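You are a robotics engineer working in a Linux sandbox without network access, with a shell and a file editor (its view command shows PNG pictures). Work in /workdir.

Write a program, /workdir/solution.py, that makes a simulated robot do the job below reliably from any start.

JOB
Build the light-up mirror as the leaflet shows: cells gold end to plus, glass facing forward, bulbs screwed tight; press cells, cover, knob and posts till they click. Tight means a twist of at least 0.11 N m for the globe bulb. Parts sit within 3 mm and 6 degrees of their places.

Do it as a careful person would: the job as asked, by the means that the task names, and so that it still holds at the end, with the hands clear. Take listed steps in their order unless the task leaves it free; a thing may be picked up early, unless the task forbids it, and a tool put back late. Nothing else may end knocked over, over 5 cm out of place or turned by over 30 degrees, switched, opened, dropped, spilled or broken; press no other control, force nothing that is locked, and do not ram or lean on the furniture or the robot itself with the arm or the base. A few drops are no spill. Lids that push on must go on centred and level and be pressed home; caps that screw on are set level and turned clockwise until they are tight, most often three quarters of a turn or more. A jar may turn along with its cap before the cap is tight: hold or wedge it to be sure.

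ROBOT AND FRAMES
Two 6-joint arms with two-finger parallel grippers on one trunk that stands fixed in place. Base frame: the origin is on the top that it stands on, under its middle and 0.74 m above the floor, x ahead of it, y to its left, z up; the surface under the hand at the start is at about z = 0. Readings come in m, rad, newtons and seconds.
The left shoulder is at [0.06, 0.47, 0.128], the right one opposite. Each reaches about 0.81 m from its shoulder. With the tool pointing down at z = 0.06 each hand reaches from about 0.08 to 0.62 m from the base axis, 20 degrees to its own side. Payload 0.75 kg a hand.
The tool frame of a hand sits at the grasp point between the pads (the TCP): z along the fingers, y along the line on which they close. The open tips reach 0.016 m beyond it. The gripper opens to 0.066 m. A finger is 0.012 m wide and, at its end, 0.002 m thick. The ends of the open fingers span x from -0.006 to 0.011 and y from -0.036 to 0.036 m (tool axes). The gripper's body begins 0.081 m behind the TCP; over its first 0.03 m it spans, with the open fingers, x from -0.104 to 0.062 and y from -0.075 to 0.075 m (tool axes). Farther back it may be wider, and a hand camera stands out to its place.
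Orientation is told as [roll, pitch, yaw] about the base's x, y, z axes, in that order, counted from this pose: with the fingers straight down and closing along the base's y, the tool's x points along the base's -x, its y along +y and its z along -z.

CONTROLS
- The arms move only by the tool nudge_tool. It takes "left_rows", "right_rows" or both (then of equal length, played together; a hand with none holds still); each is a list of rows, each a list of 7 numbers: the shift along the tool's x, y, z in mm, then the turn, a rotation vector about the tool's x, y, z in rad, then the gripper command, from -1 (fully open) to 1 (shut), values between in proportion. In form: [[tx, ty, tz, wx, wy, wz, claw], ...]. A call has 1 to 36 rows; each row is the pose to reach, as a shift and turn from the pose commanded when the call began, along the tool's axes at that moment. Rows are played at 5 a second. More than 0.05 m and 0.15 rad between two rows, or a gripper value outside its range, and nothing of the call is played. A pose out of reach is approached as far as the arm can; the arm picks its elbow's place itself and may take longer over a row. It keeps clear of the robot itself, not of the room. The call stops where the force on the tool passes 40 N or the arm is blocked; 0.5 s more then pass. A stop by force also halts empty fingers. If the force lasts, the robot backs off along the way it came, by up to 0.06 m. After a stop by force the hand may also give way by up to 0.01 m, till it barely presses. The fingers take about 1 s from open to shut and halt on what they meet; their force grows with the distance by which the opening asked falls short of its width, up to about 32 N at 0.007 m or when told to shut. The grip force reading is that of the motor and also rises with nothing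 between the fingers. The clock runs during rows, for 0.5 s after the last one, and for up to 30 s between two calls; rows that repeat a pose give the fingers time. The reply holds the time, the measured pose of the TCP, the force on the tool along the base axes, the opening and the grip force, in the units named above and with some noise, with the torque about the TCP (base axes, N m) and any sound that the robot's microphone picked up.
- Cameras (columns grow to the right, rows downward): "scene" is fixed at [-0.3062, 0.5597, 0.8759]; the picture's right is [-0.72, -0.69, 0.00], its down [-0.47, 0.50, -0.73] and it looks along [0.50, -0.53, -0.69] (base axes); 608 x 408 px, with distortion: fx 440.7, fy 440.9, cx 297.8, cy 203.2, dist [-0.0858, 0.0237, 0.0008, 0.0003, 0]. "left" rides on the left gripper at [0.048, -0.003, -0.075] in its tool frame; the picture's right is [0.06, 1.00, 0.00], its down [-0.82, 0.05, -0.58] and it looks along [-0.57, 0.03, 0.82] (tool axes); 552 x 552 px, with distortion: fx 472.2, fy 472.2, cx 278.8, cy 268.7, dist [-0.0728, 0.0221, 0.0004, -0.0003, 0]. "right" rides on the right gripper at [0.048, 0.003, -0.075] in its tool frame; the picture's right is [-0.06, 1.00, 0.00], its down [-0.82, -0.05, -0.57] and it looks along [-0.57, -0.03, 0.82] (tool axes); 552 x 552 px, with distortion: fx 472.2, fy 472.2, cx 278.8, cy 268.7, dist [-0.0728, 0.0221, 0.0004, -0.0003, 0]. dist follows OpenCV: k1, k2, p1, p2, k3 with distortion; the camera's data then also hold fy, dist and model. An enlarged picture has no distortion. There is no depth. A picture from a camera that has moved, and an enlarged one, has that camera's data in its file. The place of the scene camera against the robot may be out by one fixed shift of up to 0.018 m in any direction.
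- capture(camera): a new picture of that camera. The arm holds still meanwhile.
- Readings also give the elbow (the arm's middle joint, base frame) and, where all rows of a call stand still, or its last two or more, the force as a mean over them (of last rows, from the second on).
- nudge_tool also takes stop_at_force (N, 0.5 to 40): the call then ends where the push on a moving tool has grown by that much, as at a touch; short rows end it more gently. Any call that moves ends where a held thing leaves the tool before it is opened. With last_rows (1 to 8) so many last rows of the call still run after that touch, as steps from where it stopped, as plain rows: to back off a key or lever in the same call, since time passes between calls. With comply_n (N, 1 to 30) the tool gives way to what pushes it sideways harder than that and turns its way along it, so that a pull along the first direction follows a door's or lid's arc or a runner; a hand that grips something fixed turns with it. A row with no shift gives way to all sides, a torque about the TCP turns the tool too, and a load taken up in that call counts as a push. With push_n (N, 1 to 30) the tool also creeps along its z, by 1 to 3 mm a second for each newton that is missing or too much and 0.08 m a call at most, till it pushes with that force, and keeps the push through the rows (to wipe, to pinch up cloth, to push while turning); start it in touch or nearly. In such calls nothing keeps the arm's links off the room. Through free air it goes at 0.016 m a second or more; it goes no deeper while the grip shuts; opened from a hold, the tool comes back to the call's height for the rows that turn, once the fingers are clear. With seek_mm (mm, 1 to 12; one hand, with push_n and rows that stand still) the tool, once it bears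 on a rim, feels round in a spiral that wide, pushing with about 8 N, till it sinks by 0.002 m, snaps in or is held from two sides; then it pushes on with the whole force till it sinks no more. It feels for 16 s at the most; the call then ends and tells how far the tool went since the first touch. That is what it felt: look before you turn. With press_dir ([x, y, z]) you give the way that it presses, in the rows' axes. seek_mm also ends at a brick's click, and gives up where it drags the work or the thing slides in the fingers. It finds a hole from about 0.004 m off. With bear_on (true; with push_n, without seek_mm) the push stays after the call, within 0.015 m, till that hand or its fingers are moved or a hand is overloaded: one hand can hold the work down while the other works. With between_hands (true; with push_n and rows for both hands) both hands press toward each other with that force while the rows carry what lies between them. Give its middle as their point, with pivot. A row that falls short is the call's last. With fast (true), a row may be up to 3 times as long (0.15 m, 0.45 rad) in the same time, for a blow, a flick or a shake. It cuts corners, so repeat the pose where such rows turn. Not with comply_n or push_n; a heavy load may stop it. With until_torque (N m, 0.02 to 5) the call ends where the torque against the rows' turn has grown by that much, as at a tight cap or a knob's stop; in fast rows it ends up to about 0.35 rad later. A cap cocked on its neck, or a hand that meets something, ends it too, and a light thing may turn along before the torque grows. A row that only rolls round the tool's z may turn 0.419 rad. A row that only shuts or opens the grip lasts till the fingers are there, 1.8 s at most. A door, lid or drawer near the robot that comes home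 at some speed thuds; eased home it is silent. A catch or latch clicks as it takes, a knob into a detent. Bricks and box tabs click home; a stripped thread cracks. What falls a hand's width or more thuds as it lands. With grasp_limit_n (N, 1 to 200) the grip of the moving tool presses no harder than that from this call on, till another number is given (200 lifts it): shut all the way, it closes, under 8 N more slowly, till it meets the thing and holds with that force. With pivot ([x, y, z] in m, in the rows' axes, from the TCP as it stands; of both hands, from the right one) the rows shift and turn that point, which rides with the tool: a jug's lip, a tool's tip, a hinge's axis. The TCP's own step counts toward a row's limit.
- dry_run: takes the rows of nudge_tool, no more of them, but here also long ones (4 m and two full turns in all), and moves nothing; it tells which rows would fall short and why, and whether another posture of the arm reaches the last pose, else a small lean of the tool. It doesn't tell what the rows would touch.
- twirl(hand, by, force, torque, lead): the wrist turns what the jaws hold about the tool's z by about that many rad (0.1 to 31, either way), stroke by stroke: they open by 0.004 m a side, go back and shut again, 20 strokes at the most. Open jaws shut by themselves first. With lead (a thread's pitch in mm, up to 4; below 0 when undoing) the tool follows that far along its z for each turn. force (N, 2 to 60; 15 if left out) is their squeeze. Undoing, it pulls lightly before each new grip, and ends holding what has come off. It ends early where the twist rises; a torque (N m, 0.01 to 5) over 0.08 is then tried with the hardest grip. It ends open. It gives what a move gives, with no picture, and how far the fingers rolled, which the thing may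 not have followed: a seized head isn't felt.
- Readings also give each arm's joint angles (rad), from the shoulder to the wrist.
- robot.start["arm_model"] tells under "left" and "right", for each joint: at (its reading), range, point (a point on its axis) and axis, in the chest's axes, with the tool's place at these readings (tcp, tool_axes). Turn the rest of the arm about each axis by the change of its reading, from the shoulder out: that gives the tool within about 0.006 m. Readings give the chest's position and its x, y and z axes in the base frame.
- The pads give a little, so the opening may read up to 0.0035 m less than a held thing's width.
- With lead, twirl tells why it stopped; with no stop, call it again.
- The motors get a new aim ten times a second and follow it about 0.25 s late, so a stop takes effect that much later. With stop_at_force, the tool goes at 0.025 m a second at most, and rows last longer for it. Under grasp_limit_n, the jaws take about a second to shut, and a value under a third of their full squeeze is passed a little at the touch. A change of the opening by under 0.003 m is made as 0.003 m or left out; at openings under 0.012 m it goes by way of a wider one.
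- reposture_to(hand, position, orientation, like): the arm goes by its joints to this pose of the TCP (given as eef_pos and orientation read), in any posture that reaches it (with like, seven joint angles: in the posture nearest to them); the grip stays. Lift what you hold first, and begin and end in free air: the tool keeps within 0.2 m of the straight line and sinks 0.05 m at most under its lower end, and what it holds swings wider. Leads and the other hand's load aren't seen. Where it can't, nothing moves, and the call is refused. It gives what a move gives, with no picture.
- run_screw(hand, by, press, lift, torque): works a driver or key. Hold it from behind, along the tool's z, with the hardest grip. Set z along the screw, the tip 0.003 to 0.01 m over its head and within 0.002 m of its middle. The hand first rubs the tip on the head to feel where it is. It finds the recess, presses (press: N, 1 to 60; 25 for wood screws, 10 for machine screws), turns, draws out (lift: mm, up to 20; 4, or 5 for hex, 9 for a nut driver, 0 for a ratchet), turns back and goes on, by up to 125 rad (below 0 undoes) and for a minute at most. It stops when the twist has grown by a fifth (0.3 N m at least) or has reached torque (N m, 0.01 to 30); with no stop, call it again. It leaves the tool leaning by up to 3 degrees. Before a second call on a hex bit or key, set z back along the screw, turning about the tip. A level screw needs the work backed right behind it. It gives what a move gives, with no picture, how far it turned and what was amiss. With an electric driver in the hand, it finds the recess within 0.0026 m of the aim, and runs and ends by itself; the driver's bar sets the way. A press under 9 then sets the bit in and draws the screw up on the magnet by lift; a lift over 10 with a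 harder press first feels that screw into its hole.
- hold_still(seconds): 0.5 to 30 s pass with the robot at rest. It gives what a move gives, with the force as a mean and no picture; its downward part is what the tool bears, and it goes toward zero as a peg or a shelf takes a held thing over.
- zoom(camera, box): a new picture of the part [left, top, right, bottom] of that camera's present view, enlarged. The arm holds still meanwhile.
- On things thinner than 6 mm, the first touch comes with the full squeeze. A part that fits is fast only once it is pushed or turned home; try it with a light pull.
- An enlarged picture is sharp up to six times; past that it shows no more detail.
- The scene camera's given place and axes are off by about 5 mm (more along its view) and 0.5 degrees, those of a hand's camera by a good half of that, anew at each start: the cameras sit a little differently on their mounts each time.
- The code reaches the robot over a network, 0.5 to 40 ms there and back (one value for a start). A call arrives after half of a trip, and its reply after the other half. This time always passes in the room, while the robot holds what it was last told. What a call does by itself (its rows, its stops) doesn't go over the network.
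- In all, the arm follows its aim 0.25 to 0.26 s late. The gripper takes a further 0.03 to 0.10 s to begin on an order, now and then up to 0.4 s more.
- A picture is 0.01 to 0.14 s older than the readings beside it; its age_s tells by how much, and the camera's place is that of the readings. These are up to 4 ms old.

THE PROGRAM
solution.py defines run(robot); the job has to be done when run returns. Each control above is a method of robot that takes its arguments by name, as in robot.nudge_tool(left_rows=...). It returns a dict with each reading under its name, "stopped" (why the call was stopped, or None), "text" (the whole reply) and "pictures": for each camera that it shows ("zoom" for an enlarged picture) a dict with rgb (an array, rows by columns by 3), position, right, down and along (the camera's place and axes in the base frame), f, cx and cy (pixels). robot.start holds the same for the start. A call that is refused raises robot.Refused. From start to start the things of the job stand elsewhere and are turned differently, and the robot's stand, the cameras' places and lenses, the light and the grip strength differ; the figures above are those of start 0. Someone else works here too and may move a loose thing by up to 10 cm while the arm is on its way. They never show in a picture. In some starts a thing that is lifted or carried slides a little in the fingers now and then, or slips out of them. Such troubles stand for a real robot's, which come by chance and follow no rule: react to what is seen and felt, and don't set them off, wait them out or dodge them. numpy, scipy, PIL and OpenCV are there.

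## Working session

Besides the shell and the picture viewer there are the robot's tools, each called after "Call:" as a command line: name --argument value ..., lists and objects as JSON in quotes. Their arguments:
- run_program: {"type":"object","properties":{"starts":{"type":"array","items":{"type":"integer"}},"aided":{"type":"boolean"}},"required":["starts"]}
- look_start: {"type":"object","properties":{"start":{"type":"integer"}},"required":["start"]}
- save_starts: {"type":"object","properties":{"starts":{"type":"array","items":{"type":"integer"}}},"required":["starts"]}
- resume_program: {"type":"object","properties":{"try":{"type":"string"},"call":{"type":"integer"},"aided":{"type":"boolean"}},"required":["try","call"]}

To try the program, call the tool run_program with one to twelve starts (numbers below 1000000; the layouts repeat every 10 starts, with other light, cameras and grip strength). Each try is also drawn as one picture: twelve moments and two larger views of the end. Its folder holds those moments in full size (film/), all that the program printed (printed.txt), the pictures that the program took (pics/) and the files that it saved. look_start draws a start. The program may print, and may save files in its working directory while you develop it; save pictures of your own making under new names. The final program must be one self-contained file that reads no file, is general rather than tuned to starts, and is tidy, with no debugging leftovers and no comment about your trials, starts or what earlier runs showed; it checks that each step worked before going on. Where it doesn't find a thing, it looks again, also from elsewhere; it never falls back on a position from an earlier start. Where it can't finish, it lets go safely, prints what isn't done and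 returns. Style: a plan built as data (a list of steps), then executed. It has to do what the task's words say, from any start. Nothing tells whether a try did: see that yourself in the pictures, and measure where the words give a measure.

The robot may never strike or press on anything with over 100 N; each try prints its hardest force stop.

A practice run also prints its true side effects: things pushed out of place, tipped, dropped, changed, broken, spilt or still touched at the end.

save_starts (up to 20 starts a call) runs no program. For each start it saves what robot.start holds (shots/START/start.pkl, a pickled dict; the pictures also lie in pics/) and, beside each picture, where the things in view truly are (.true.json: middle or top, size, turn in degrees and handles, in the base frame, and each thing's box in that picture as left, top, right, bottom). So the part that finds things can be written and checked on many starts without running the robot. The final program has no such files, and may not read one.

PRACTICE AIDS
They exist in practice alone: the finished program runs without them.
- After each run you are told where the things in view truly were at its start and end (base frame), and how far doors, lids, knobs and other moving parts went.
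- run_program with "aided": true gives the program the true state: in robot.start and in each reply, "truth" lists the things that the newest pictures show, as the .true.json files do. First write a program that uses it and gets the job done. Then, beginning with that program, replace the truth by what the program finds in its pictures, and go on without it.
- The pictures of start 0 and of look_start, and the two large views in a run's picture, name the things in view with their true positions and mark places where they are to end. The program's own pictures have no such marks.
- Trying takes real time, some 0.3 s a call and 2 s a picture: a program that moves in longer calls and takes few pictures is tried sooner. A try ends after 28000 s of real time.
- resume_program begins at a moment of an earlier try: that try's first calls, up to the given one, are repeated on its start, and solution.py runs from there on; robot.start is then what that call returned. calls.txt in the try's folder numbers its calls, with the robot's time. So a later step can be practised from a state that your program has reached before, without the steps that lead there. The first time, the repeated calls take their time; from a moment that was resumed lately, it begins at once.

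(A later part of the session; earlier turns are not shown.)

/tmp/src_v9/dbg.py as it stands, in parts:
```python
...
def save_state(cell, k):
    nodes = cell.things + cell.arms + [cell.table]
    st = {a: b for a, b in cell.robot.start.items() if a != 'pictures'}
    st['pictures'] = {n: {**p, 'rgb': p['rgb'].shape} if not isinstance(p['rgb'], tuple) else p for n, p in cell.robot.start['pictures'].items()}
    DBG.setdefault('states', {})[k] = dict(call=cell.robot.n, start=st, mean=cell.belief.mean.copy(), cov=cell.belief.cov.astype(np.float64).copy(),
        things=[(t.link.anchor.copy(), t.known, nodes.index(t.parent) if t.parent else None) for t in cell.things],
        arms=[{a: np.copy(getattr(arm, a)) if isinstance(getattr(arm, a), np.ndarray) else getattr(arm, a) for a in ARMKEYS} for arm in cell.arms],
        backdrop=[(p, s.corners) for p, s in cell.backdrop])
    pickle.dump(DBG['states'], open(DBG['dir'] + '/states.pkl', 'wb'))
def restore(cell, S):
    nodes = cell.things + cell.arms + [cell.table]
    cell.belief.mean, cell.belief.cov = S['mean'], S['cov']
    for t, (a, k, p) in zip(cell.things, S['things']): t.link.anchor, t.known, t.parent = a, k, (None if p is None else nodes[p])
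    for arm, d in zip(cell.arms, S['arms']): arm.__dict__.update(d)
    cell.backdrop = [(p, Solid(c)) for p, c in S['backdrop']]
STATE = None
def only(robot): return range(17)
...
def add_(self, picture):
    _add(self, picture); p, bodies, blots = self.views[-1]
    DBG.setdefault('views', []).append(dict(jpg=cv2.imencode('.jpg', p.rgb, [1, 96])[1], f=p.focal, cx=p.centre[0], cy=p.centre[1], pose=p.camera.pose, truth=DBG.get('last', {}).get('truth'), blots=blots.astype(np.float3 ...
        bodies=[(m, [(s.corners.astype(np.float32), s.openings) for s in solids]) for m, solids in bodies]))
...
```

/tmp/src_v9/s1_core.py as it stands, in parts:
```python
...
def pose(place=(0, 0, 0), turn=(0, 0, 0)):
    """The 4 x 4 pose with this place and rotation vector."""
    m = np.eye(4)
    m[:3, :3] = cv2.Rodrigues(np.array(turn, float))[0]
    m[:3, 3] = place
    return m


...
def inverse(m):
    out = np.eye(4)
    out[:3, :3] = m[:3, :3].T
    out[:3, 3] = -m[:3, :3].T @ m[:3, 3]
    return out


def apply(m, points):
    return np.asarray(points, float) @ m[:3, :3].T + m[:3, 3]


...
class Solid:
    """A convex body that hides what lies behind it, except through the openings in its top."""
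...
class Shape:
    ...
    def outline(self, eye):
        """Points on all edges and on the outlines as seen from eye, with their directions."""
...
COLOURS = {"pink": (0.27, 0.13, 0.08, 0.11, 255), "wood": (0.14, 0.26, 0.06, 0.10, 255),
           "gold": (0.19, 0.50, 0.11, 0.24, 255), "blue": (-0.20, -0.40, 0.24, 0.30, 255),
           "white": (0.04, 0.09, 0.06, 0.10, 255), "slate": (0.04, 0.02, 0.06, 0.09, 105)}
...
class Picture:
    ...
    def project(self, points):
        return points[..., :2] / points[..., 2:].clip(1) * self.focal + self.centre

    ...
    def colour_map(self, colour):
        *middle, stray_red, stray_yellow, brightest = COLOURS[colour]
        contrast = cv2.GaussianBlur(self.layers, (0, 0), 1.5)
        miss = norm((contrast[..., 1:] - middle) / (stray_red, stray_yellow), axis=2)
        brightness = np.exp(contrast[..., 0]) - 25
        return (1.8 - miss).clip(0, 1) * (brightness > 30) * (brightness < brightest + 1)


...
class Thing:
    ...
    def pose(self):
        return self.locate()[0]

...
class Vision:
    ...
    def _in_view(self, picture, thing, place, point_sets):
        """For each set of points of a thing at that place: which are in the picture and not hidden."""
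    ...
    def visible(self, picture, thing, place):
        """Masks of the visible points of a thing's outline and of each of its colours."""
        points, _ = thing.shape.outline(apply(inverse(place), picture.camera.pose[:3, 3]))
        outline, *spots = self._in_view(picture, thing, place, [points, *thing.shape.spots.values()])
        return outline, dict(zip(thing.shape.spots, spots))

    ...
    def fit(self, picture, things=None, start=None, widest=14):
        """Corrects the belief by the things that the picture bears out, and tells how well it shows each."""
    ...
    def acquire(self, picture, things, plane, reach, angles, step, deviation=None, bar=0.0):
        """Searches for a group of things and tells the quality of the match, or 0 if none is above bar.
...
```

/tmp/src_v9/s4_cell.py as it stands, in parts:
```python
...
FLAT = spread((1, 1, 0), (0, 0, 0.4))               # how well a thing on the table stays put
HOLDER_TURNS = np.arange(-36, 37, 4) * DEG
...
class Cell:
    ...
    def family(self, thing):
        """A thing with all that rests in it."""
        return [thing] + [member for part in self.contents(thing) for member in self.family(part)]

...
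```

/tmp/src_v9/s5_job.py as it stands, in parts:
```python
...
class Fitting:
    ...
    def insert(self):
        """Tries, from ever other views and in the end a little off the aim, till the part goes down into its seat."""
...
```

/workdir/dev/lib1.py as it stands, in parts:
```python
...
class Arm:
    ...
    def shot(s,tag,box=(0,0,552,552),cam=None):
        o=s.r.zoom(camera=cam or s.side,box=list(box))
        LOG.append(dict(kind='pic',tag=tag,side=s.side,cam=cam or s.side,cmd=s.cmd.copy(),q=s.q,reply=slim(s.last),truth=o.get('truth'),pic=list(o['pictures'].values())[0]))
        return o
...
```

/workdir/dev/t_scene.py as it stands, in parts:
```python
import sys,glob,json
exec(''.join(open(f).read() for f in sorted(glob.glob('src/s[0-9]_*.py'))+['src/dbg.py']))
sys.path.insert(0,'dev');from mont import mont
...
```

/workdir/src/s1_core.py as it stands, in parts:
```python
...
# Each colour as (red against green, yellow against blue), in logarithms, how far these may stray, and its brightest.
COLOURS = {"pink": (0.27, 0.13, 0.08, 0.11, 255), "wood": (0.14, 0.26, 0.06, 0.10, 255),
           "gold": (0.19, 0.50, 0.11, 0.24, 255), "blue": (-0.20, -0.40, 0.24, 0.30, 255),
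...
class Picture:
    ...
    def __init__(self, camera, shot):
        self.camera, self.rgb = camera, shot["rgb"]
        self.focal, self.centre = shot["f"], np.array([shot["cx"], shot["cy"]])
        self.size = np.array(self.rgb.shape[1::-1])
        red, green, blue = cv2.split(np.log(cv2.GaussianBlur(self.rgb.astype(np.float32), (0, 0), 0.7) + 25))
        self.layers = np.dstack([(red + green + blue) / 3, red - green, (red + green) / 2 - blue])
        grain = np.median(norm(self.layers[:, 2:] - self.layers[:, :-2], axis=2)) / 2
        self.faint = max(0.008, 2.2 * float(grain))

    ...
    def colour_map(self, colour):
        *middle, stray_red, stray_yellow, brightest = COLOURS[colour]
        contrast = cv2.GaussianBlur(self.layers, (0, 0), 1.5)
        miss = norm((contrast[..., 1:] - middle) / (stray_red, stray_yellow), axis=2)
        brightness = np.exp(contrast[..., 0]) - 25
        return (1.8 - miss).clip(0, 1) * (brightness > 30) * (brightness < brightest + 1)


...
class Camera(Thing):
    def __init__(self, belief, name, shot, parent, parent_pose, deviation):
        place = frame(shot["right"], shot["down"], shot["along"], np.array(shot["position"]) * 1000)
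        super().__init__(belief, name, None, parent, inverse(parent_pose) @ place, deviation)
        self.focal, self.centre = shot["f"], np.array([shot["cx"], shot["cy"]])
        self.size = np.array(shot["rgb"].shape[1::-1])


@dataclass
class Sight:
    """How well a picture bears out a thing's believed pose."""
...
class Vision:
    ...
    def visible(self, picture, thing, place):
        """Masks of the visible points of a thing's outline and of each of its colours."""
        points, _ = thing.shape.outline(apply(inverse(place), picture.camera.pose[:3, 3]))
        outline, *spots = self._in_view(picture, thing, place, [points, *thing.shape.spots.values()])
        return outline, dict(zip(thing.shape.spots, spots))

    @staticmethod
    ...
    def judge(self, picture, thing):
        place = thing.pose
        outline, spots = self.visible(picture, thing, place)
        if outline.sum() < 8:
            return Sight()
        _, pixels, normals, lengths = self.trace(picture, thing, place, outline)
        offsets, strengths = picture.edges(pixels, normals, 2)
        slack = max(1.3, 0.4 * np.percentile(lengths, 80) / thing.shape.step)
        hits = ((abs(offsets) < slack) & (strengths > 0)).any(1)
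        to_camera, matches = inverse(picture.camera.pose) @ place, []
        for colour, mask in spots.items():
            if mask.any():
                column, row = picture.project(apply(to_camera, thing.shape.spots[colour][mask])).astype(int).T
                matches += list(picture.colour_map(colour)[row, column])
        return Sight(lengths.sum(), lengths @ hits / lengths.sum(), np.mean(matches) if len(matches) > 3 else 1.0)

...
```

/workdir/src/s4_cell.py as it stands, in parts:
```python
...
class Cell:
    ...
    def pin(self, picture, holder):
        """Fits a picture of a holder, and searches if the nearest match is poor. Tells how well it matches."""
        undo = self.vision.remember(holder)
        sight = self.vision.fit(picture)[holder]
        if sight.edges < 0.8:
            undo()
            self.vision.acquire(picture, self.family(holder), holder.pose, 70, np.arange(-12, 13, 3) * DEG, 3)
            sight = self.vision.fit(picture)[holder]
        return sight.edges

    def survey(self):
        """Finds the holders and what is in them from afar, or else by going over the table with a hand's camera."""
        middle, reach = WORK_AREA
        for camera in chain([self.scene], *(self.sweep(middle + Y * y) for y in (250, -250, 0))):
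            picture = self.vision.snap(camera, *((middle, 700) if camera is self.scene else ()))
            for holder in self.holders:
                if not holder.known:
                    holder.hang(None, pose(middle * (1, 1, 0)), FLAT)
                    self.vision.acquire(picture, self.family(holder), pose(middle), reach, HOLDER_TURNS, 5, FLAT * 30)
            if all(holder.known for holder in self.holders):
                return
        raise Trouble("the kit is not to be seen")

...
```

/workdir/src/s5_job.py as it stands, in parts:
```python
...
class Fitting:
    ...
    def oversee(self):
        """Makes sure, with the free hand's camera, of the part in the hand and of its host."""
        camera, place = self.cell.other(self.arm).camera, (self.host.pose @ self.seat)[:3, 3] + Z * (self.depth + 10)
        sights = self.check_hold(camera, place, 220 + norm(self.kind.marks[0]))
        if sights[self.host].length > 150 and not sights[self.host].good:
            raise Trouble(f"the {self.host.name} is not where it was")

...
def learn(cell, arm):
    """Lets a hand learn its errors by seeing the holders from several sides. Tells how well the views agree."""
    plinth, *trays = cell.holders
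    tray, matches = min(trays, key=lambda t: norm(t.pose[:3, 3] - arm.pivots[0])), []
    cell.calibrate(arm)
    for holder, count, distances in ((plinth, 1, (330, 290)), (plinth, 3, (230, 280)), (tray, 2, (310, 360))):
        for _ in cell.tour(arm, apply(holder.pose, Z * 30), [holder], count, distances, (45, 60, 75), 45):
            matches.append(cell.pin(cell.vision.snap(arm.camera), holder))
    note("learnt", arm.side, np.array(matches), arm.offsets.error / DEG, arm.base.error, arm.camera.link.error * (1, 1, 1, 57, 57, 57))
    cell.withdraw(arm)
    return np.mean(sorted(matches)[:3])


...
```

View /workdir/m1.png

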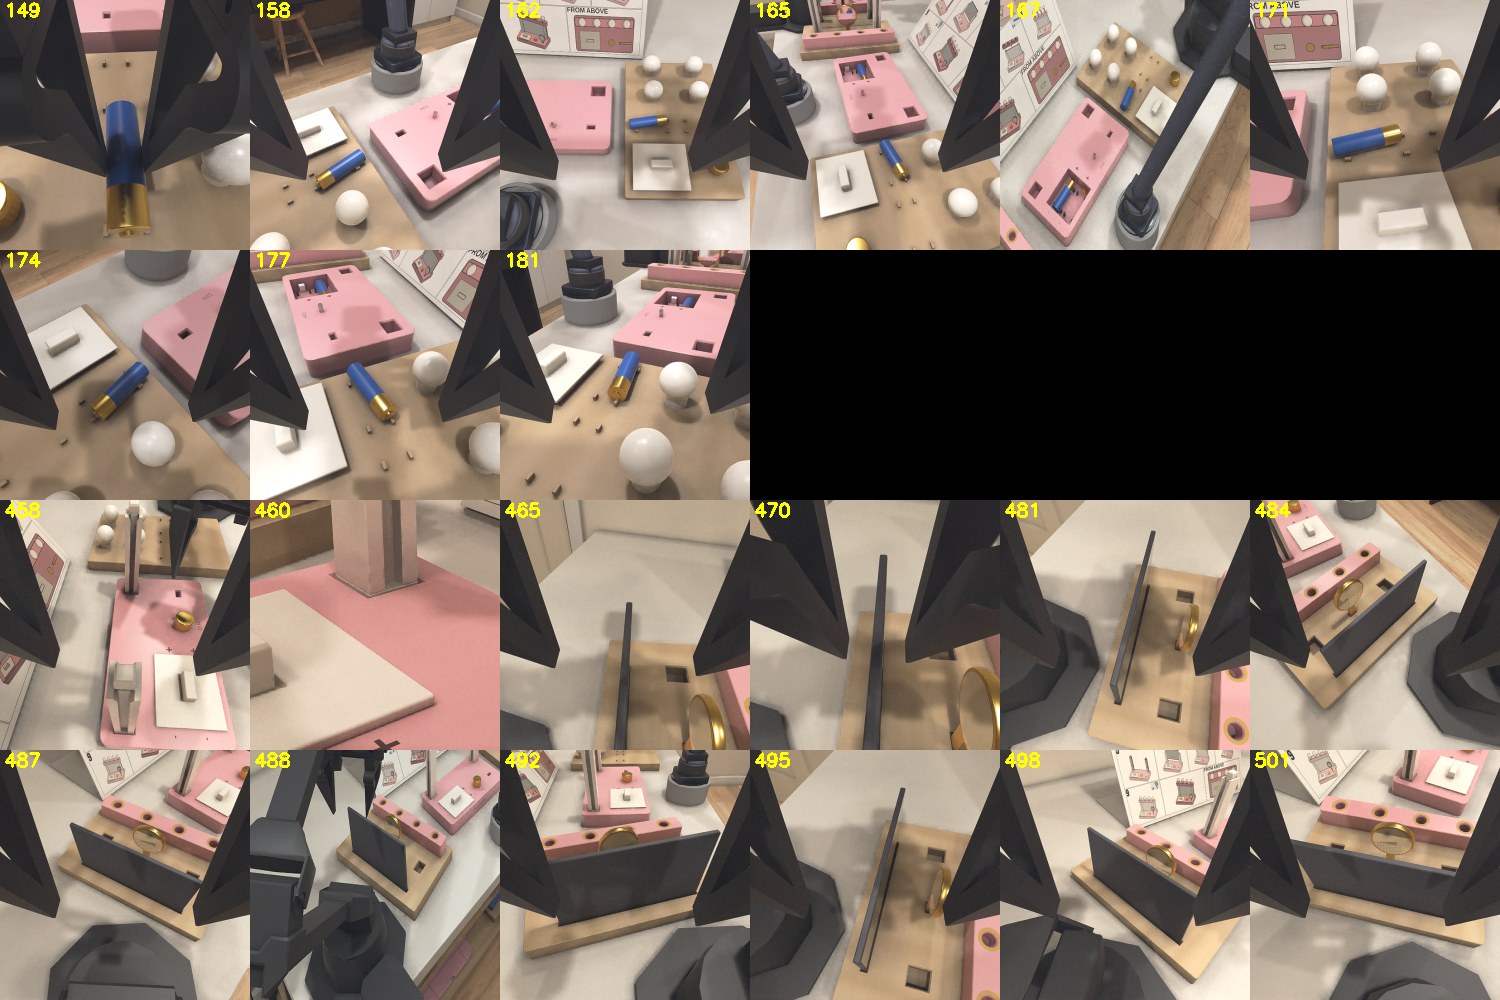

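```bash
cd /workdir; export OMP_NUM_THREADS=1 OPENBLAS_NUM_THREADS=1; grep -n "visible(" src/*.py dev/*.py | cut -c1-170; grep -n "Picture(" src/*.py dev/*.py | cut -c1-200
python - <<'E'
import sys; sys.path.insert(0,'dev'); from sub import *
sub(k,'''COLOURS = {"pink": (0.27, 0.13, 0.08, 0.11, 255), "wood": (0.14, 0.26, 0.06, 0.10, 255),''','''COLOURS = {"pink": (0.27, 0.14, 0.08, 0.11, 255), "wood": (0.14, 0.24, 0.06, 0.10, 255),''')
sub(k,'''        self.camera, self.rgb = camera, shot["rgb"]
''','''        self.camera, self.rgb, self.cast = camera, shot["rgb"], np.median(camera.casts, axis=0)
''')
sub(k,'''(contrast[..., 1:] - middle) /''','''(contrast[..., 1:] - self.cast - middle) /''')
sub(k,'''        self.size = np.array(shot["rgb"].shape[1::-1])


@dataclass''','''        self.size = np.array(shot["rgb"].shape[1::-1])
        self.casts = [np.zeros(2)]      # by how much the contrasts of known colours were off in its pictures


@dataclass''')
sub(k,'''        """Masks of the visible points of a thing's outline and of each of its colours."""
        points, _ = thing.shape.outline(apply(inverse(place), picture.camera.pose[:3, 3]))
        outline, *spots = self._in_view(picture, thing, place, [points, *thing.shape.spots.values()])
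        return outline, dict(zip(thing.shape.spots, spots))
''','''        """A mask of the visible points of a thing's outline, and the rows and columns of its spots of each colour."""
        points, _ = thing.shape.outline(apply(inverse(place), picture.camera.pose[:3, 3]))
        outline, *masks = self._in_view(picture, thing, place, [points, *thing.shape.spots.values()])
        to_camera = inverse(picture.camera.pose) @ place
        return outline, {colour: tuple(picture.project(apply(to_camera, spots[mask])).astype(int).T[::-1])
                         for (colour, spots), mask in zip(thing.shape.spots.items(), masks) if mask.any()}

    def balance(self, picture, thing):
        """Learns the camera's colour cast from a thing that has been fitted to the picture."""
        for colour, pixels in self.visible(picture, thing, thing.pose)[1].items():
            picture.camera.casts += list(picture.layers[pixels][:, 1:] - COLOURS[colour][:2])
        picture.cast = np.median(picture.camera.casts, axis=0)
''')
sub(k,'''        to_camera, matches = inverse(picture.camera.pose) @ place, []
        for colour, mask in spots.items():
            if mask.any():
                column, row = picture.project(apply(to_camera, thing.shape.spots[colour][mask])).astype(int).T
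                matches += list(picture.colour_map(colour)[row, column])
''','''        matches = [match for colour, pixels in spots.items() for match in picture.colour_map(colour)[pixels]]
''')
sub(c,'''            sight = self.vision.fit(picture)[holder]
        return sight.edges
''','''            sight = self.vision.fit(picture)[holder]
        if sight.edges > 0.7:
            self.vision.balance(picture, holder)
        return sight.edges
''')
sub(c,'''                    self.vision.acquire(picture, self.family(holder), pose(middle), reach, HOLDER_TURNS, 5, FLAT * 30)
''','''                    self.vision.acquire(picture, self.family(holder), pose(middle), reach, HOLDER_TURNS, 5, FLAT * 30)
                    if holder.known:
                        self.vision.balance(picture, holder)
''')
sub(j,'''        if sights[self.host].length > 150 and not sights[self.host].good:''','''        if sights[self.host].length > 150 and not sights[self.host].good and self.tries < 5:''')
sub(j,'''arm.camera.link.error * (1, 1, 1, 57, 57, 57))''','''arm.camera.link.error * (1, 1, 1, 57, 57, 57), "cast", np.median(arm.camera.casts, 0), np.median(cell.scene.casts, 0))''')
sub('src/dbg.py','''        backdrop=[(p, s.corners) for p, s in cell.backdrop])''','''        backdrop=[(p, s.corners) for p, s in cell.backdrop], casts=[np.median(c.casts, 0) for c in (cell.scene, *(a.camera for a in cell.arms))])''')
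sub('src/dbg.py','''    cell.backdrop = [(p, Solid(c)) for p, c in S['backdrop']]''','''    cell.backdrop = [(p, Solid(c)) for p, c in S['backdrop']]
    for c, v in zip((cell.scene, *(a.camera for a in cell.arms)), S.get('casts', ())): c.casts = [v]''')
sub('src/dbg.py','''pose=p.camera.pose, truth=''','''pose=p.camera.pose, cast=p.cast, truth=''')
E
grep -n "acquire plinth\|acquire bulb tray\|acquire frame tray" runs/032_start7[0-7]/dbg.txt | grep " s acq" | cut -c1-150 | head -30; ls dev
```

```text
src/dbg.py:9:        m = vision.visible(picture, t, t.pose)[0]
src/s1_core.py:459:    def visible(self, picture, thing, place):
src/s1_core.py:510:                    masks[thing] = self.visible(picture, thing, place)[0]
src/s1_core.py:530:        outline, spots = self.visible(picture, thing, place)
src/s1_core.py:548:        things = [t for t in things if self.visible(picture, t, t.pose)[0].sum() >= 8]
src/s1_core.py:691:        blots = [self.vision.trace(picture, t, t.pose, self.vision.visible(picture, t, t.pose)[0])[1] for t in things]
src/s1_core.py:446:        return Picture(camera, reply["pictures"]["zoom"])
dev/bundle2.py:40:        pic = Picture(types.SimpleNamespace(pose=C), dict(rgb=cv2.imdecode(e['raw'], 1), f=e['f'], cx=e['c'][0], cy=e['c'][1]))
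dev/t_back.py:10:        P=m[0][1];eye=e['pose'][:3,3];pic=Picture(None,dict(rgb=cv2.imdecode(e['raw'],1),f=e['f'],cx=e['c'][0],cy=e['c'][1]))
dev/t_hunt.py:5:    p=Picture(SimpleNamespace(pose=v['pose']),dict(rgb=cv2.imdecode(v['jpg'],1),f=v['f'],cx=v['cx'],cy=v['cy']))
runs/032_start70/dbg.txt:1:  #1 s acquire plinth 1.00 16s plinth:1000/1.00/1.00
runs/032_start70/dbg.txt:2:  #2 s acquire bulb tray 0.91 34s bulb t:609/0.97/1.00 cell:130/0.91/0.78 cell:141/0.94/0.78 cover:457/0.97/1.00 knob:124/0
runs/032_start70/dbg.txt:3:  #3 s acquire frame tray 0.72 17s frame :408/0.90/0.80 post:323/0.82/1.00 post:337/0.58/1.00 mirror:293/0.74/1.00 rail:570
runs/032_start71/dbg.txt:1:  #1 s acquire plinth 0.99 16s plinth:1071/1.00/0.99
runs/032_start71/dbg.txt:2:  #2 s acquire bulb tray 0.90 27s bulb t:583/0.95/0.98 cell:131/0.98/0.83 cell:142/0.95/0.85 cover:386/0.96/1.00 knob:125/0
runs/032_start71/dbg.txt:3:  #3 s acquire frame tray 0.72 20s frame :421/0.81/0.72 post:326/0.67/1.00 post:341/0.78/1.00 mirror:284/0.70/1.00 rail:551
runs/032_start72/dbg.txt:1:  #1 s acquire plinth 1.00 5s plinth:1094/1.00/1.00
runs/032_start72/dbg.txt:2:  #2 s acquire bulb tray 0.71 29s bulb t:523/0.71/0.84 cell:96/0.98/0.78 cell:91/1.00/0.69 cover:328/0.76/0.93 knob:78/0.89
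runs/032_start72/dbg.txt:3:  #3 s acquire frame tray 0.85 26s frame :557/1.00/0.99 post:367/0.89/1.00 post:362/0.77/1.00 mirror:343/0.83/0.98 rail:714
runs/032_start73/dbg.txt:1:  #1 s acquire plinth 0.99 13s plinth:1115/1.00/0.98
runs/032_start73/dbg.txt:2:  #2 s acquire bulb tray 0.64 30s bulb t:542/0.87/0.77 cell:101/0.94/0.82 cell:98/0.79/0.57 cover:355/0.53/0.64 knob:85/0.6
runs/032_start73/dbg.txt:3:  #3 s acquire frame tray 0.87 26s frame :476/0.98/0.97 post:13/1.00/1.00! post:363/0.90/1.00 mirror:156/0.87/0.98 rail:698
runs/032_start74/dbg.txt:1:  #1 s acquire plinth 0.95 16s plinth:1029/0.96/1.00
runs/032_start74/dbg.txt:2:  #2 s acquire bulb tray 0.68 37s bulb t:612/0.81/0.72 cell:95/0.96/0.69 cell:91/1.00/0.59 cover:352/0.73/0.90 knob:78/0.69
runs/032_start74/dbg.txt:3:  #3 s acquire frame tray 0.83 15s frame :404/1.00/0.93 post:377/0.83/1.00 post:423/0.90/1.00 mirror:317/0.83/0.99 rail:588
runs/032_start75/dbg.txt:1:  #1 s acquire plinth 0.99 11s plinth:1040/0.99/1.00
runs/032_start75/dbg.txt:2:  #2 s acquire bulb tray 0.87 30s bulb t:720/0.91/0.98 cell:128/0.88/0.78 cell:136/0.91/0.83 cover:432/0.93/1.00 knob:121/0
runs/032_start75/dbg.txt:3:  #3 s acquire frame tray 0.67 24s frame :413/0.86/0.79 post:287/0.81/1.00 post:349/0.46/1.00 mirror:236/0.62/1.00 rail:535
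runs/032_start76/dbg.txt:1:  #1 s acquire plinth 0.98 16s plinth:1075/1.00/0.98
runs/032_start76/dbg.txt:2:  #2 s acquire bulb tray 0.66 36s bulb t:597/0.84/0.80 cell:97/0.97/0.73 cell:92/0.98/0.63 cover:358/0.68/0.73 knob:79/0.28
runs/032_start76/dbg.txt:3:  #3 s acquire frame tray 0.85 14s frame :375/1.00/1.00 post:359/0.96/1.00 post:405/0.87/1.00 mirror:296/0.87/1.00 rail:642
runs/032_start77/dbg.txt:1:  #1 s acquire plinth 0.79 12s plinth:1004/1.00/0.65
runs/032_start77/dbg.txt:2:  #2 s acquire bulb tray 0.52 36s bulb t:574/0.87/0.41 cell:97/0.96/0.68 cell:93/0.85/0.51 cover:383/0.53/0.29! knob:78/0.9
runs/032_start77/dbg.txt:3:  #3 s acquire frame tray 0.73 21s frame :376/1.00/0.63 post:351/0.71/1.00 post:450/0.91/1.00 mirror:284/0.76/0.56 rail:524
M004.pkl
M004b.pkl
S004.pkl
bsee.py
bundle.py
bundle2.py
casts.py
drops.py
fing.py
fr1.py
fr2.py
fr3.py
geo_fing.py
geo_plinth.py
geo_plinth2.py
hunts.py
kin.py
kin1.pkl
kin1.py
kin2.py
kin3.py
kin4.py
lagplot.py
lib0.py
lib1.py
log009.pkl
meas.py
mont.py
moves.py
r003
r004
r005_0
r005_1
r005_2
reach.py
resume.py
see.py
slides.py
stat.py
stitch.py
sub.py
t_back.py
t_case.py
t_fake.py
t_fing.py
t_gap.py
t_hunt.py
t_plan.py
t_scene.py
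tr.py
txt.sh
vis.py
```

```bash
cd /workdir; cat src/drop2.py; cat dev/txt.sh; for s in 71 72 73; do echo "=== $s"; awk '/^== 7 rail/{f=1} /^== 8 bulb/{f=0} f' runs/033_start$s/dbg.txt | grep -v "^  #\|steady\|^  File\|^    \|Traceback\|^$\|down\|hover" | cut -c1-210 | head -48; done
```

```text
# practice only: lets parts fall just after they are lifted, to try the recovery
TRIES = 6
DROPS = {}
SALT, STEPS = 3, (2, 4, 5, 6, 7, 8, 12, 16)
_lift = Fitting.lift
def lift_(self):
    k = DBG['fittings'].index(self) if self in DBG['fittings'] else -1
    if k not in DROPS: return _lift(self)
    height, arm, robot = DROPS.pop(k), self.arm, self.cell.robot
    real = robot.nudge_tool
    def fake(**kw):
        rows = kw[arm.side + '_rows']
        rows = [r[:6] + [1 - min(66, arm.width + 8) / 33 if i >= len(rows) - 2 else r[6]] for i, r in enumerate(rows)]
        real(**{arm.side + '_rows': rows + rows[-1:]})
        return dict(real(**{arm.side + '_rows': [[0] * 6 + [1]] * 5}), stopped='let fall')
    path = arm.straight(raised(arm.pose_at(arm.aim), height))
    robot.__dict__['nudge_tool'] = fake
    try: arm.play(path + path[-1:])
    finally:
        del robot.__dict__['nudge_tool']
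        note('DROP', k, self.part.name, height); _print('DROP', k, self.part.name, int(height))
Fitting.lift = lift_
def work_through(fittings):
    robot, lost = fittings[0].cell.robot, []
    g = np.random.default_rng(int(abs(robot.start['left_eef_pos'][0] * 1e4 + robot.start['pictures']['scene']['position'][0] * 1e6)) + SALT)
    DROPS.update({k: g.uniform(20, 55) for k in STEPS})
    for k, f in enumerate(fittings):
        if 'post' in lost and f.part.name in ('mirror', 'rail', 'bulb') or 'rail' in lost and f.part.name == 'bulb': continue
        if f.action == 'screw' or k in (10, 14): continue
        try:
            while not f.done: f.attempt()
        except Trouble as t:
            print('LOST', t); lost.append(f.part.name)
            with suppress(Trouble): f.abandon()
#!/bin/sh
# txt.sh RUN [from-pattern] : dbg text without picture lines
f=$(ls -d /workdir/runs/$1* | head -1)/dbg.txt
sed -n "/${2:-==}/,\$p" $f | grep -v '^  #' | grep -v '^  File\|^    [ a-zA-Z~^]\|^Traceback' | sed 's/  */ /g' | cut -c1-${3:-150}
=== 71
== 7 rail set call 628 1358.9
grasp left 1/0 2.48 50 [  0.   -2.5  22.  127.3 127.3   0. ] [ 45.   -0.  150.2   0.    0.    0. ]
fetch miss [ 0.15 -0.35  0.98]
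at grasp [ 0.33 -1.17 -1.13]
   ! 642 nudge_tool {'stopped': 'let fall'}
DROP 7 rail 42.59
<run_path>.Trouble: the left arm was stopped
PRINT rail: the left arm was stopped
== 7 rail set call 642 1386.9
hunt rail 0.93 [([183.3, 239.6,  23.5,  -1.5,   2. , 105.1]), ([183. , 239.4,  23.7,  -2.2,  -1.5, -74.7]), ([183.1, 242.8,  24.4,   3.1,   3.4, -74.7])]
hunted rail 0 0.92 [([182.5, 241.5,  24.6,   0. ,   0. , -74.6]), ([183. , 240.9,  24.5,  -1.1,   0.5, 105.5]), ([182. , 244.2,  24.8,   5.9,  -5.2, 105.4])] 4
shove 0.85 left [ 56.9 254.5  53.9 127.3 127.3  -0. ] [ 94.6 249.5  53.9 127.3 127.3  -0. ]
== 7 rail set call 676 1542.0
hunt rail 0.9 [([183.5, 241.6,  23.7,   1. ,  -1. , 105.6]), ([183.4, 241.5,  23.5,   0.8,   0.8, -74.4]), ([184.5, 236.7,  23.5,  -7.6,   6.5, 105.2])]
hunted rail 0 0.91 [([182.5, 242. ,  24.3,   1.5,  -0.8, 105.4]), ([183. , 242. ,  23.5,   1.7,   1.7, -74.2]), ([182.9, 243.1,  23.9,   4. ,   3.3, -74.2])] 5
shove 0.85 left [ 57.4 254.6  53.6 127.3 127.3  -0. ] [ 95.1 249.7  53.6 127.3 127.3  -0. ]
== 7 rail set call 706 1691.5
hunt rail 0.88 [([182.7, 242.1,  23.8,   1.8,   2.6, -74.7]), ([183.1, 242.2,  23.4,   2.2,  -1.9, 105.2]), ([184.5, 236.1,  24. ,  -9.5,   7.9, 104.7])]
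hunted rail 0 0.87 [([182.1, 242.8,  23.8,   4. ,  -2.8, 105.4]), ([182.5, 242.1,  23.4,   1.4,   1.9, -74.8]), ([184.3, 237.1,  24.3,  -5.7,  -8.3, -74.3])] 6
shove 0.88 left [ 66.  269.5  53.1 127.3 127.3  -0. ] [102.7 259.6  53.1 127.3 127.3  -0. ]
== 7 rail set call 736 1841.8
hunt rail 0.94 [([181.9, 242. ,  24.4,   0. ,   0. , -74.6]), ([181.5, 241.8,  24.7,   0.6,  -0.3, 105.4]), ([180.6, 245. ,  25.1,   8.5,  -6. , 105.2])]
hunted rail 0 0.88 [([182.7, 243. ,  24. ,   3.7,  -3.3, 105.5]), ([183. , 241.4,  24.3,  -0.1,  -0.5, -74.6]), ([182.5, 241.9,  26.9,   0.4,  -0.7, -73.9])] 7
shove 0.88 left [ 66.6 269.6  53.2 127.3 127.3  -0. ] [103.3 259.7  53.2 127.3 127.3  -0. ]
== 7 rail set call 766 1990.1
hunt rail 0.92 [([182.4, 240.9,  24.9,  -2. ,   1.3, 105. ]), ([181.8, 242.5,  25. ,   1.6,   1.4, -74.7]), ([180.9, 245.2,  24.8,   7.6,  -6.9, 105.3])]
hunted rail 0 0.9 [([182.7, 242. ,  23.7,   1.4,  -1. , 105.4]), ([182.7, 242.2,  23.9,   1.6,   1.4, -74.7]), ([183.8, 237.5,  25. ,  -5.5,  -7.3, -74.4])] 8
shove 0.86 left [ 57.5 254.6  53.  127.3 127.3  -0. ] [ 95.2 249.7  53.  127.3 127.3  -0. ]
PRINT LOST the rail cannot be fitted
== 16 magnifier set call 797 2129.4
grasp left 0/0 2.91 66 [ -2.5   0.   66.2 180.   -0.   -0. ] [-30. -92.   6.   0.   0.   0.]
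fetch miss [-0.12  0.13 -0.17]
at grasp [ 0.01 -0.22  1.37]
   ! 810 nudge_tool {'stopped': 'let fall'}
DROP 16 magnifier 54.71
<run_path>.Trouble: the left arm was stopped
PRINT magnifier: the left arm was stopped
== 16 magnifier set call 810 2152.5
hunt magnifier 0.93 [([114.1, 282.3,  26.3, -24.6,  86.5,  26.9]), ([103.5, 332. ,  26.7,   8.2,  88.4,  -5.9]), ([ 230.4,  361.5,   26.6,  106.4,   35.1, -108.9])]
hunted magnifier 0 0.94 [([115. , 281. ,  26.4, -25.4,  86. ,  28.6]), ([148.5, 255.1,  24.1, -51.7,  75.8,  56.1]), ([194.4, 253.9,  24.7, -80.2,  58.3,  83.8])] 9
grasp left 54/35 8.91 66 [-13.    0.   84.4 171.7  -0.   54.1] [-30. -92.   6.   0.   0.   0.]
fetch miss [-0.44 -0.73 -0.65]
at grasp [ 0.02 -0.94  0.75]
held 52.7 [ 0.3 -0.3  0.1 -0.2 -0.5 -0. ]
held 52.7 [-0.3 -0.2 -0.1 -0.2 -0.1  0. ]
held 52.4 [-0.1 -0.4 -1.1 -0.2 -0.3 -0.1]
held 52.4 [-0.2 -0.6 -1.4 -0.4 -0.2  0. ]
held 52.4 [-2.1 -0.9 -0.9 -0.6  0.8  0.4]
=== 72
== 7 rail set call 808 1706.8
grasp left 0/0 2.36 50 [  0.   -2.5  22.  127.3 127.3  -0. ] [ 45.    0.  150.2   0.    0.    0. ]
fetch miss [ 0.25 -0.37 -0.11]
at grasp [ 0.29 -0.43  0.11]
   ! 823 nudge_tool {'stopped': 'let fall'}
DROP 7 rail 45.11
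<run_path>.Trouble: the left arm was stopped
PRINT rail: the left arm was stopped
== 7 rail set call 823 1739.6
hunt rail 0.88 [([164.7, 202.4,  23.8,   7.7,   8.2, -95.7]), ([163.6, 199.4,  25.2,   0.4,  -1.5,  84.2]), ([162.5, 194.1,  24.8,  -5.2,   9.4,  83.3])]
hunted rail 0 0.92 [([164.6, 198.8,  24.9,   0.5,  -1.2,  84.6]), ([164.5, 200.7,  24.1,   4.2,  -4.8,  84. ]), ([164.2, 199.9,  24.3,   4. ,   4. , -96.2])] 5
grasp left 55/55 11.45 50 [  0.    5.1  20.6  94.2  94.2 -49. ] [ 45.   -0.  150.2   0.    0.    0. ]
fetch miss [0.1  0.07 0.2 ]
   ! 860 nudge_tool {'stopped': 'stopped in row 10 (left hand): the force on the tool passed its limit at 40 N (the readings are from after the stop); the commanded pose is now the measured one'}
<run_path>.Trouble: the left arm was stopped
PRINT rail: the left arm was stopped
== 7 rail set call 860 1877.8
grasp left 55/55 12.9 50 [ -0.    5.1  20.6  94.2  94.2 -49. ] [ 45.   -0.  150.2   0.    0.    0. ]
fetch miss [ 0.71 -0.39 -0.36]
   ! 880 nudge_tool {'stopped': 'stopped in row 10 (left hand): the force on the tool passed its limit at 40 N (the readings are from after the stop); the commanded pose is now the measured one'}
<run_path>.Trouble: the left arm was stopped
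PRINT rail: the left arm was stopped
== 7 rail set call 880 1922.7
hunt rail 0.9 [([164.6, 196.3,  24.1,   3.4,   2.6, -97.4]), ([165.3, 198.7,  22.9,   8.4,   7.7, -96.9]), ([164.4, 193.8,  24.8,  -0.9,   1.1,  82.1])]
hunted rail 0 0.89 [([164.3, 195.1,  24.9,   2.4,  -2. ,  83. ]), ([164.5, 193.6,  24.9,   0. ,   0. , -97.3]), ([165.1, 196.3,  24.1,   5.7,   4.3, -97.7])] 6
grasp left 3/0 2.72 50 [  0.   -2.5  22.  127.3 127.3  -0. ] [ 45.   -0.  150.2   0.    0.    0. ]
fetch miss [-0.36  0.91 -0.19]
at grasp [ 0.13 -0.49 -0.22]
held 31.8 [ 0.2 -0.2 -0.6  0.1 -1.  -0.1]
held 31.8 [ 0.2 -0.2 -0.6  0.1 -1.  -0.1]
held 31.8 [ 0.3 -0.6 -0.6  0.2 -1.2 -0. ]
held 31.8 [ 0.3 -0.6 -0.4  0.  -1.2  0. ]
held 31.8 [ 0.3 -0.4 -0.2 -0.  -1.2 -0. ]
lowered [ 0.3   0.74  0.11 -0.16  0.74 -0.15]
left [-0.2  0.6  0.4  0.   0.4  0.2]
=== 73
== 7 rail set call 626 1360.7
grasp left 1/0 2.47 50 [  0.   -2.5  22.  127.3 127.3  -0. ] [ 45.    0.  150.2   0.    0.    0. ]
fetch miss [-0.07  0.67  0.11]
at grasp [ 0.56 -0.13 -0.15]
   ! 643 nudge_tool {'stopped': 'let fall'}
DROP 7 rail 38.44
<run_path>.Trouble: the left arm was stopped
PRINT rail: the left arm was stopped
== 7 rail set call 643 1398.9
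hunt rail 0.89 [([145.2, 199.5,  23.5,   4.7,   4.9, -88.1]), ([145.9, 196.7,  24.5,   0. ,   0. , -87.6]), ([145. , 196.8,  24.7,  -1.1,   1.1,  92.3])]
hunted rail 0 0.92 [([145.5, 196.6,  24.3,   0. ,   0. , -87.6]), ([145.4, 196.5,  24.6,  -0.1,   0.5,  92.1]), ([144.5, 192.8,  23.5,  -5.2,  -3. , -88.1])] 4
grasp left 55/55 11.81 50 [  0.    5.1  20.6  94.2  94.2 -49. ] [ 45.    0.  150.2   0.    0.    0. ]
fetch miss [-0.07  0.48 -1.41]
at grasp [ 1.17 -1.   11.28]
   ! 684 nudge_tool {'stopped': 'stopped in row 5 (left hand): the force on the tool passed its limit at 45 N (the readings are from after the stop); the commanded pose is now the measured one'}
<run_path>.Trouble: the left arm was stopped
PRINT rail: the left arm was stopped
== 7 rail set call 684 1550.6
hunt rail 0.94 [([145.6, 195.6,  23.4,   2.6,  -2.4,  93.4]), ([146. , 195.3,  23.2,   2.6,   2.6, -87.6]), ([146.7, 198. ,  23.6,   7.1,  -7.6,  93.7])]
hunted rail 0 0.93 [([145.5, 193.8,  24.7,  -0.9,  -0.7, -86.8]), ([145.6, 194.2,  23.7,   1.1,  -0.4,  93. ]), ([147.3, 189.4,  23.2,  -7.2,   5.6,  93.7])] 5
grasp left 55/55 13.24 50 [  0.    5.1  20.6  94.2  94.2 -49. ] [ 45.    0.  150.2   0.    0.    0. ]
fetch miss [0.09 0.45 1.14]
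at grasp [ 0.74 -1.25 10.42]
   ! 734 nudge_tool {'stopped': 'stopped in row 3 (left hand): the force on the tool passed its limit at 45 N (the readings are from after the stop); the commanded pose is now the measured one'}
<run_path>.Trouble: the left arm was stopped
PRINT rail: the left arm was stopped
== 7 rail set call 734 1722.0
hunt rail 0.9 [([145.1, 192.3,  23.8,   2.1,   2.9, -85.5]), ([145.4, 193.2,  23.1,   3.7,   4.5, -85.5]), ([145.8, 193.2,  22.7,   4.3,  -4.2,  94.7])]
hunted rail 0 0.92 [([145.3, 192.2,  24.5,   1. ,  -0.9,  94.2]), ([145.3, 192. ,  23.6,   1.1,   2. , -85.6]), ([144.9, 191.2,  23. ,   2.1,  -0.4,  93.7])] 6
grasp left 1/0 3.15 50 [  0.   -2.5  22.  127.3 127.3  -0. ] [ 45.    0.  150.2   0.    0.    0. ]
fetch miss [-0.18  0.38 -0.33]
at grasp [-0.25  0.71  0.87]
held 31.7 [ 0.1 -0.2  0.8  0.1 -0.4  0. ]
held 31.7 [ 0.1 -0.2  0.9  0.2 -0.4  0. ]
held 31.7 [ 0.1 -0.4  0.7  0.1 -0.4  0. ]
held 31.7 [ 0.  -0.6  0.7  0.1 -0.4  0. ]
held 31.7 [ 0.1 -0.8  0.9  0.1 -0.3  0. ]
lowered [ 0.35  0.18  0.75 -0.39  0.18  0.19]
left [-0.1  0.2  0.4 -0.  -0.2  0.2]
```

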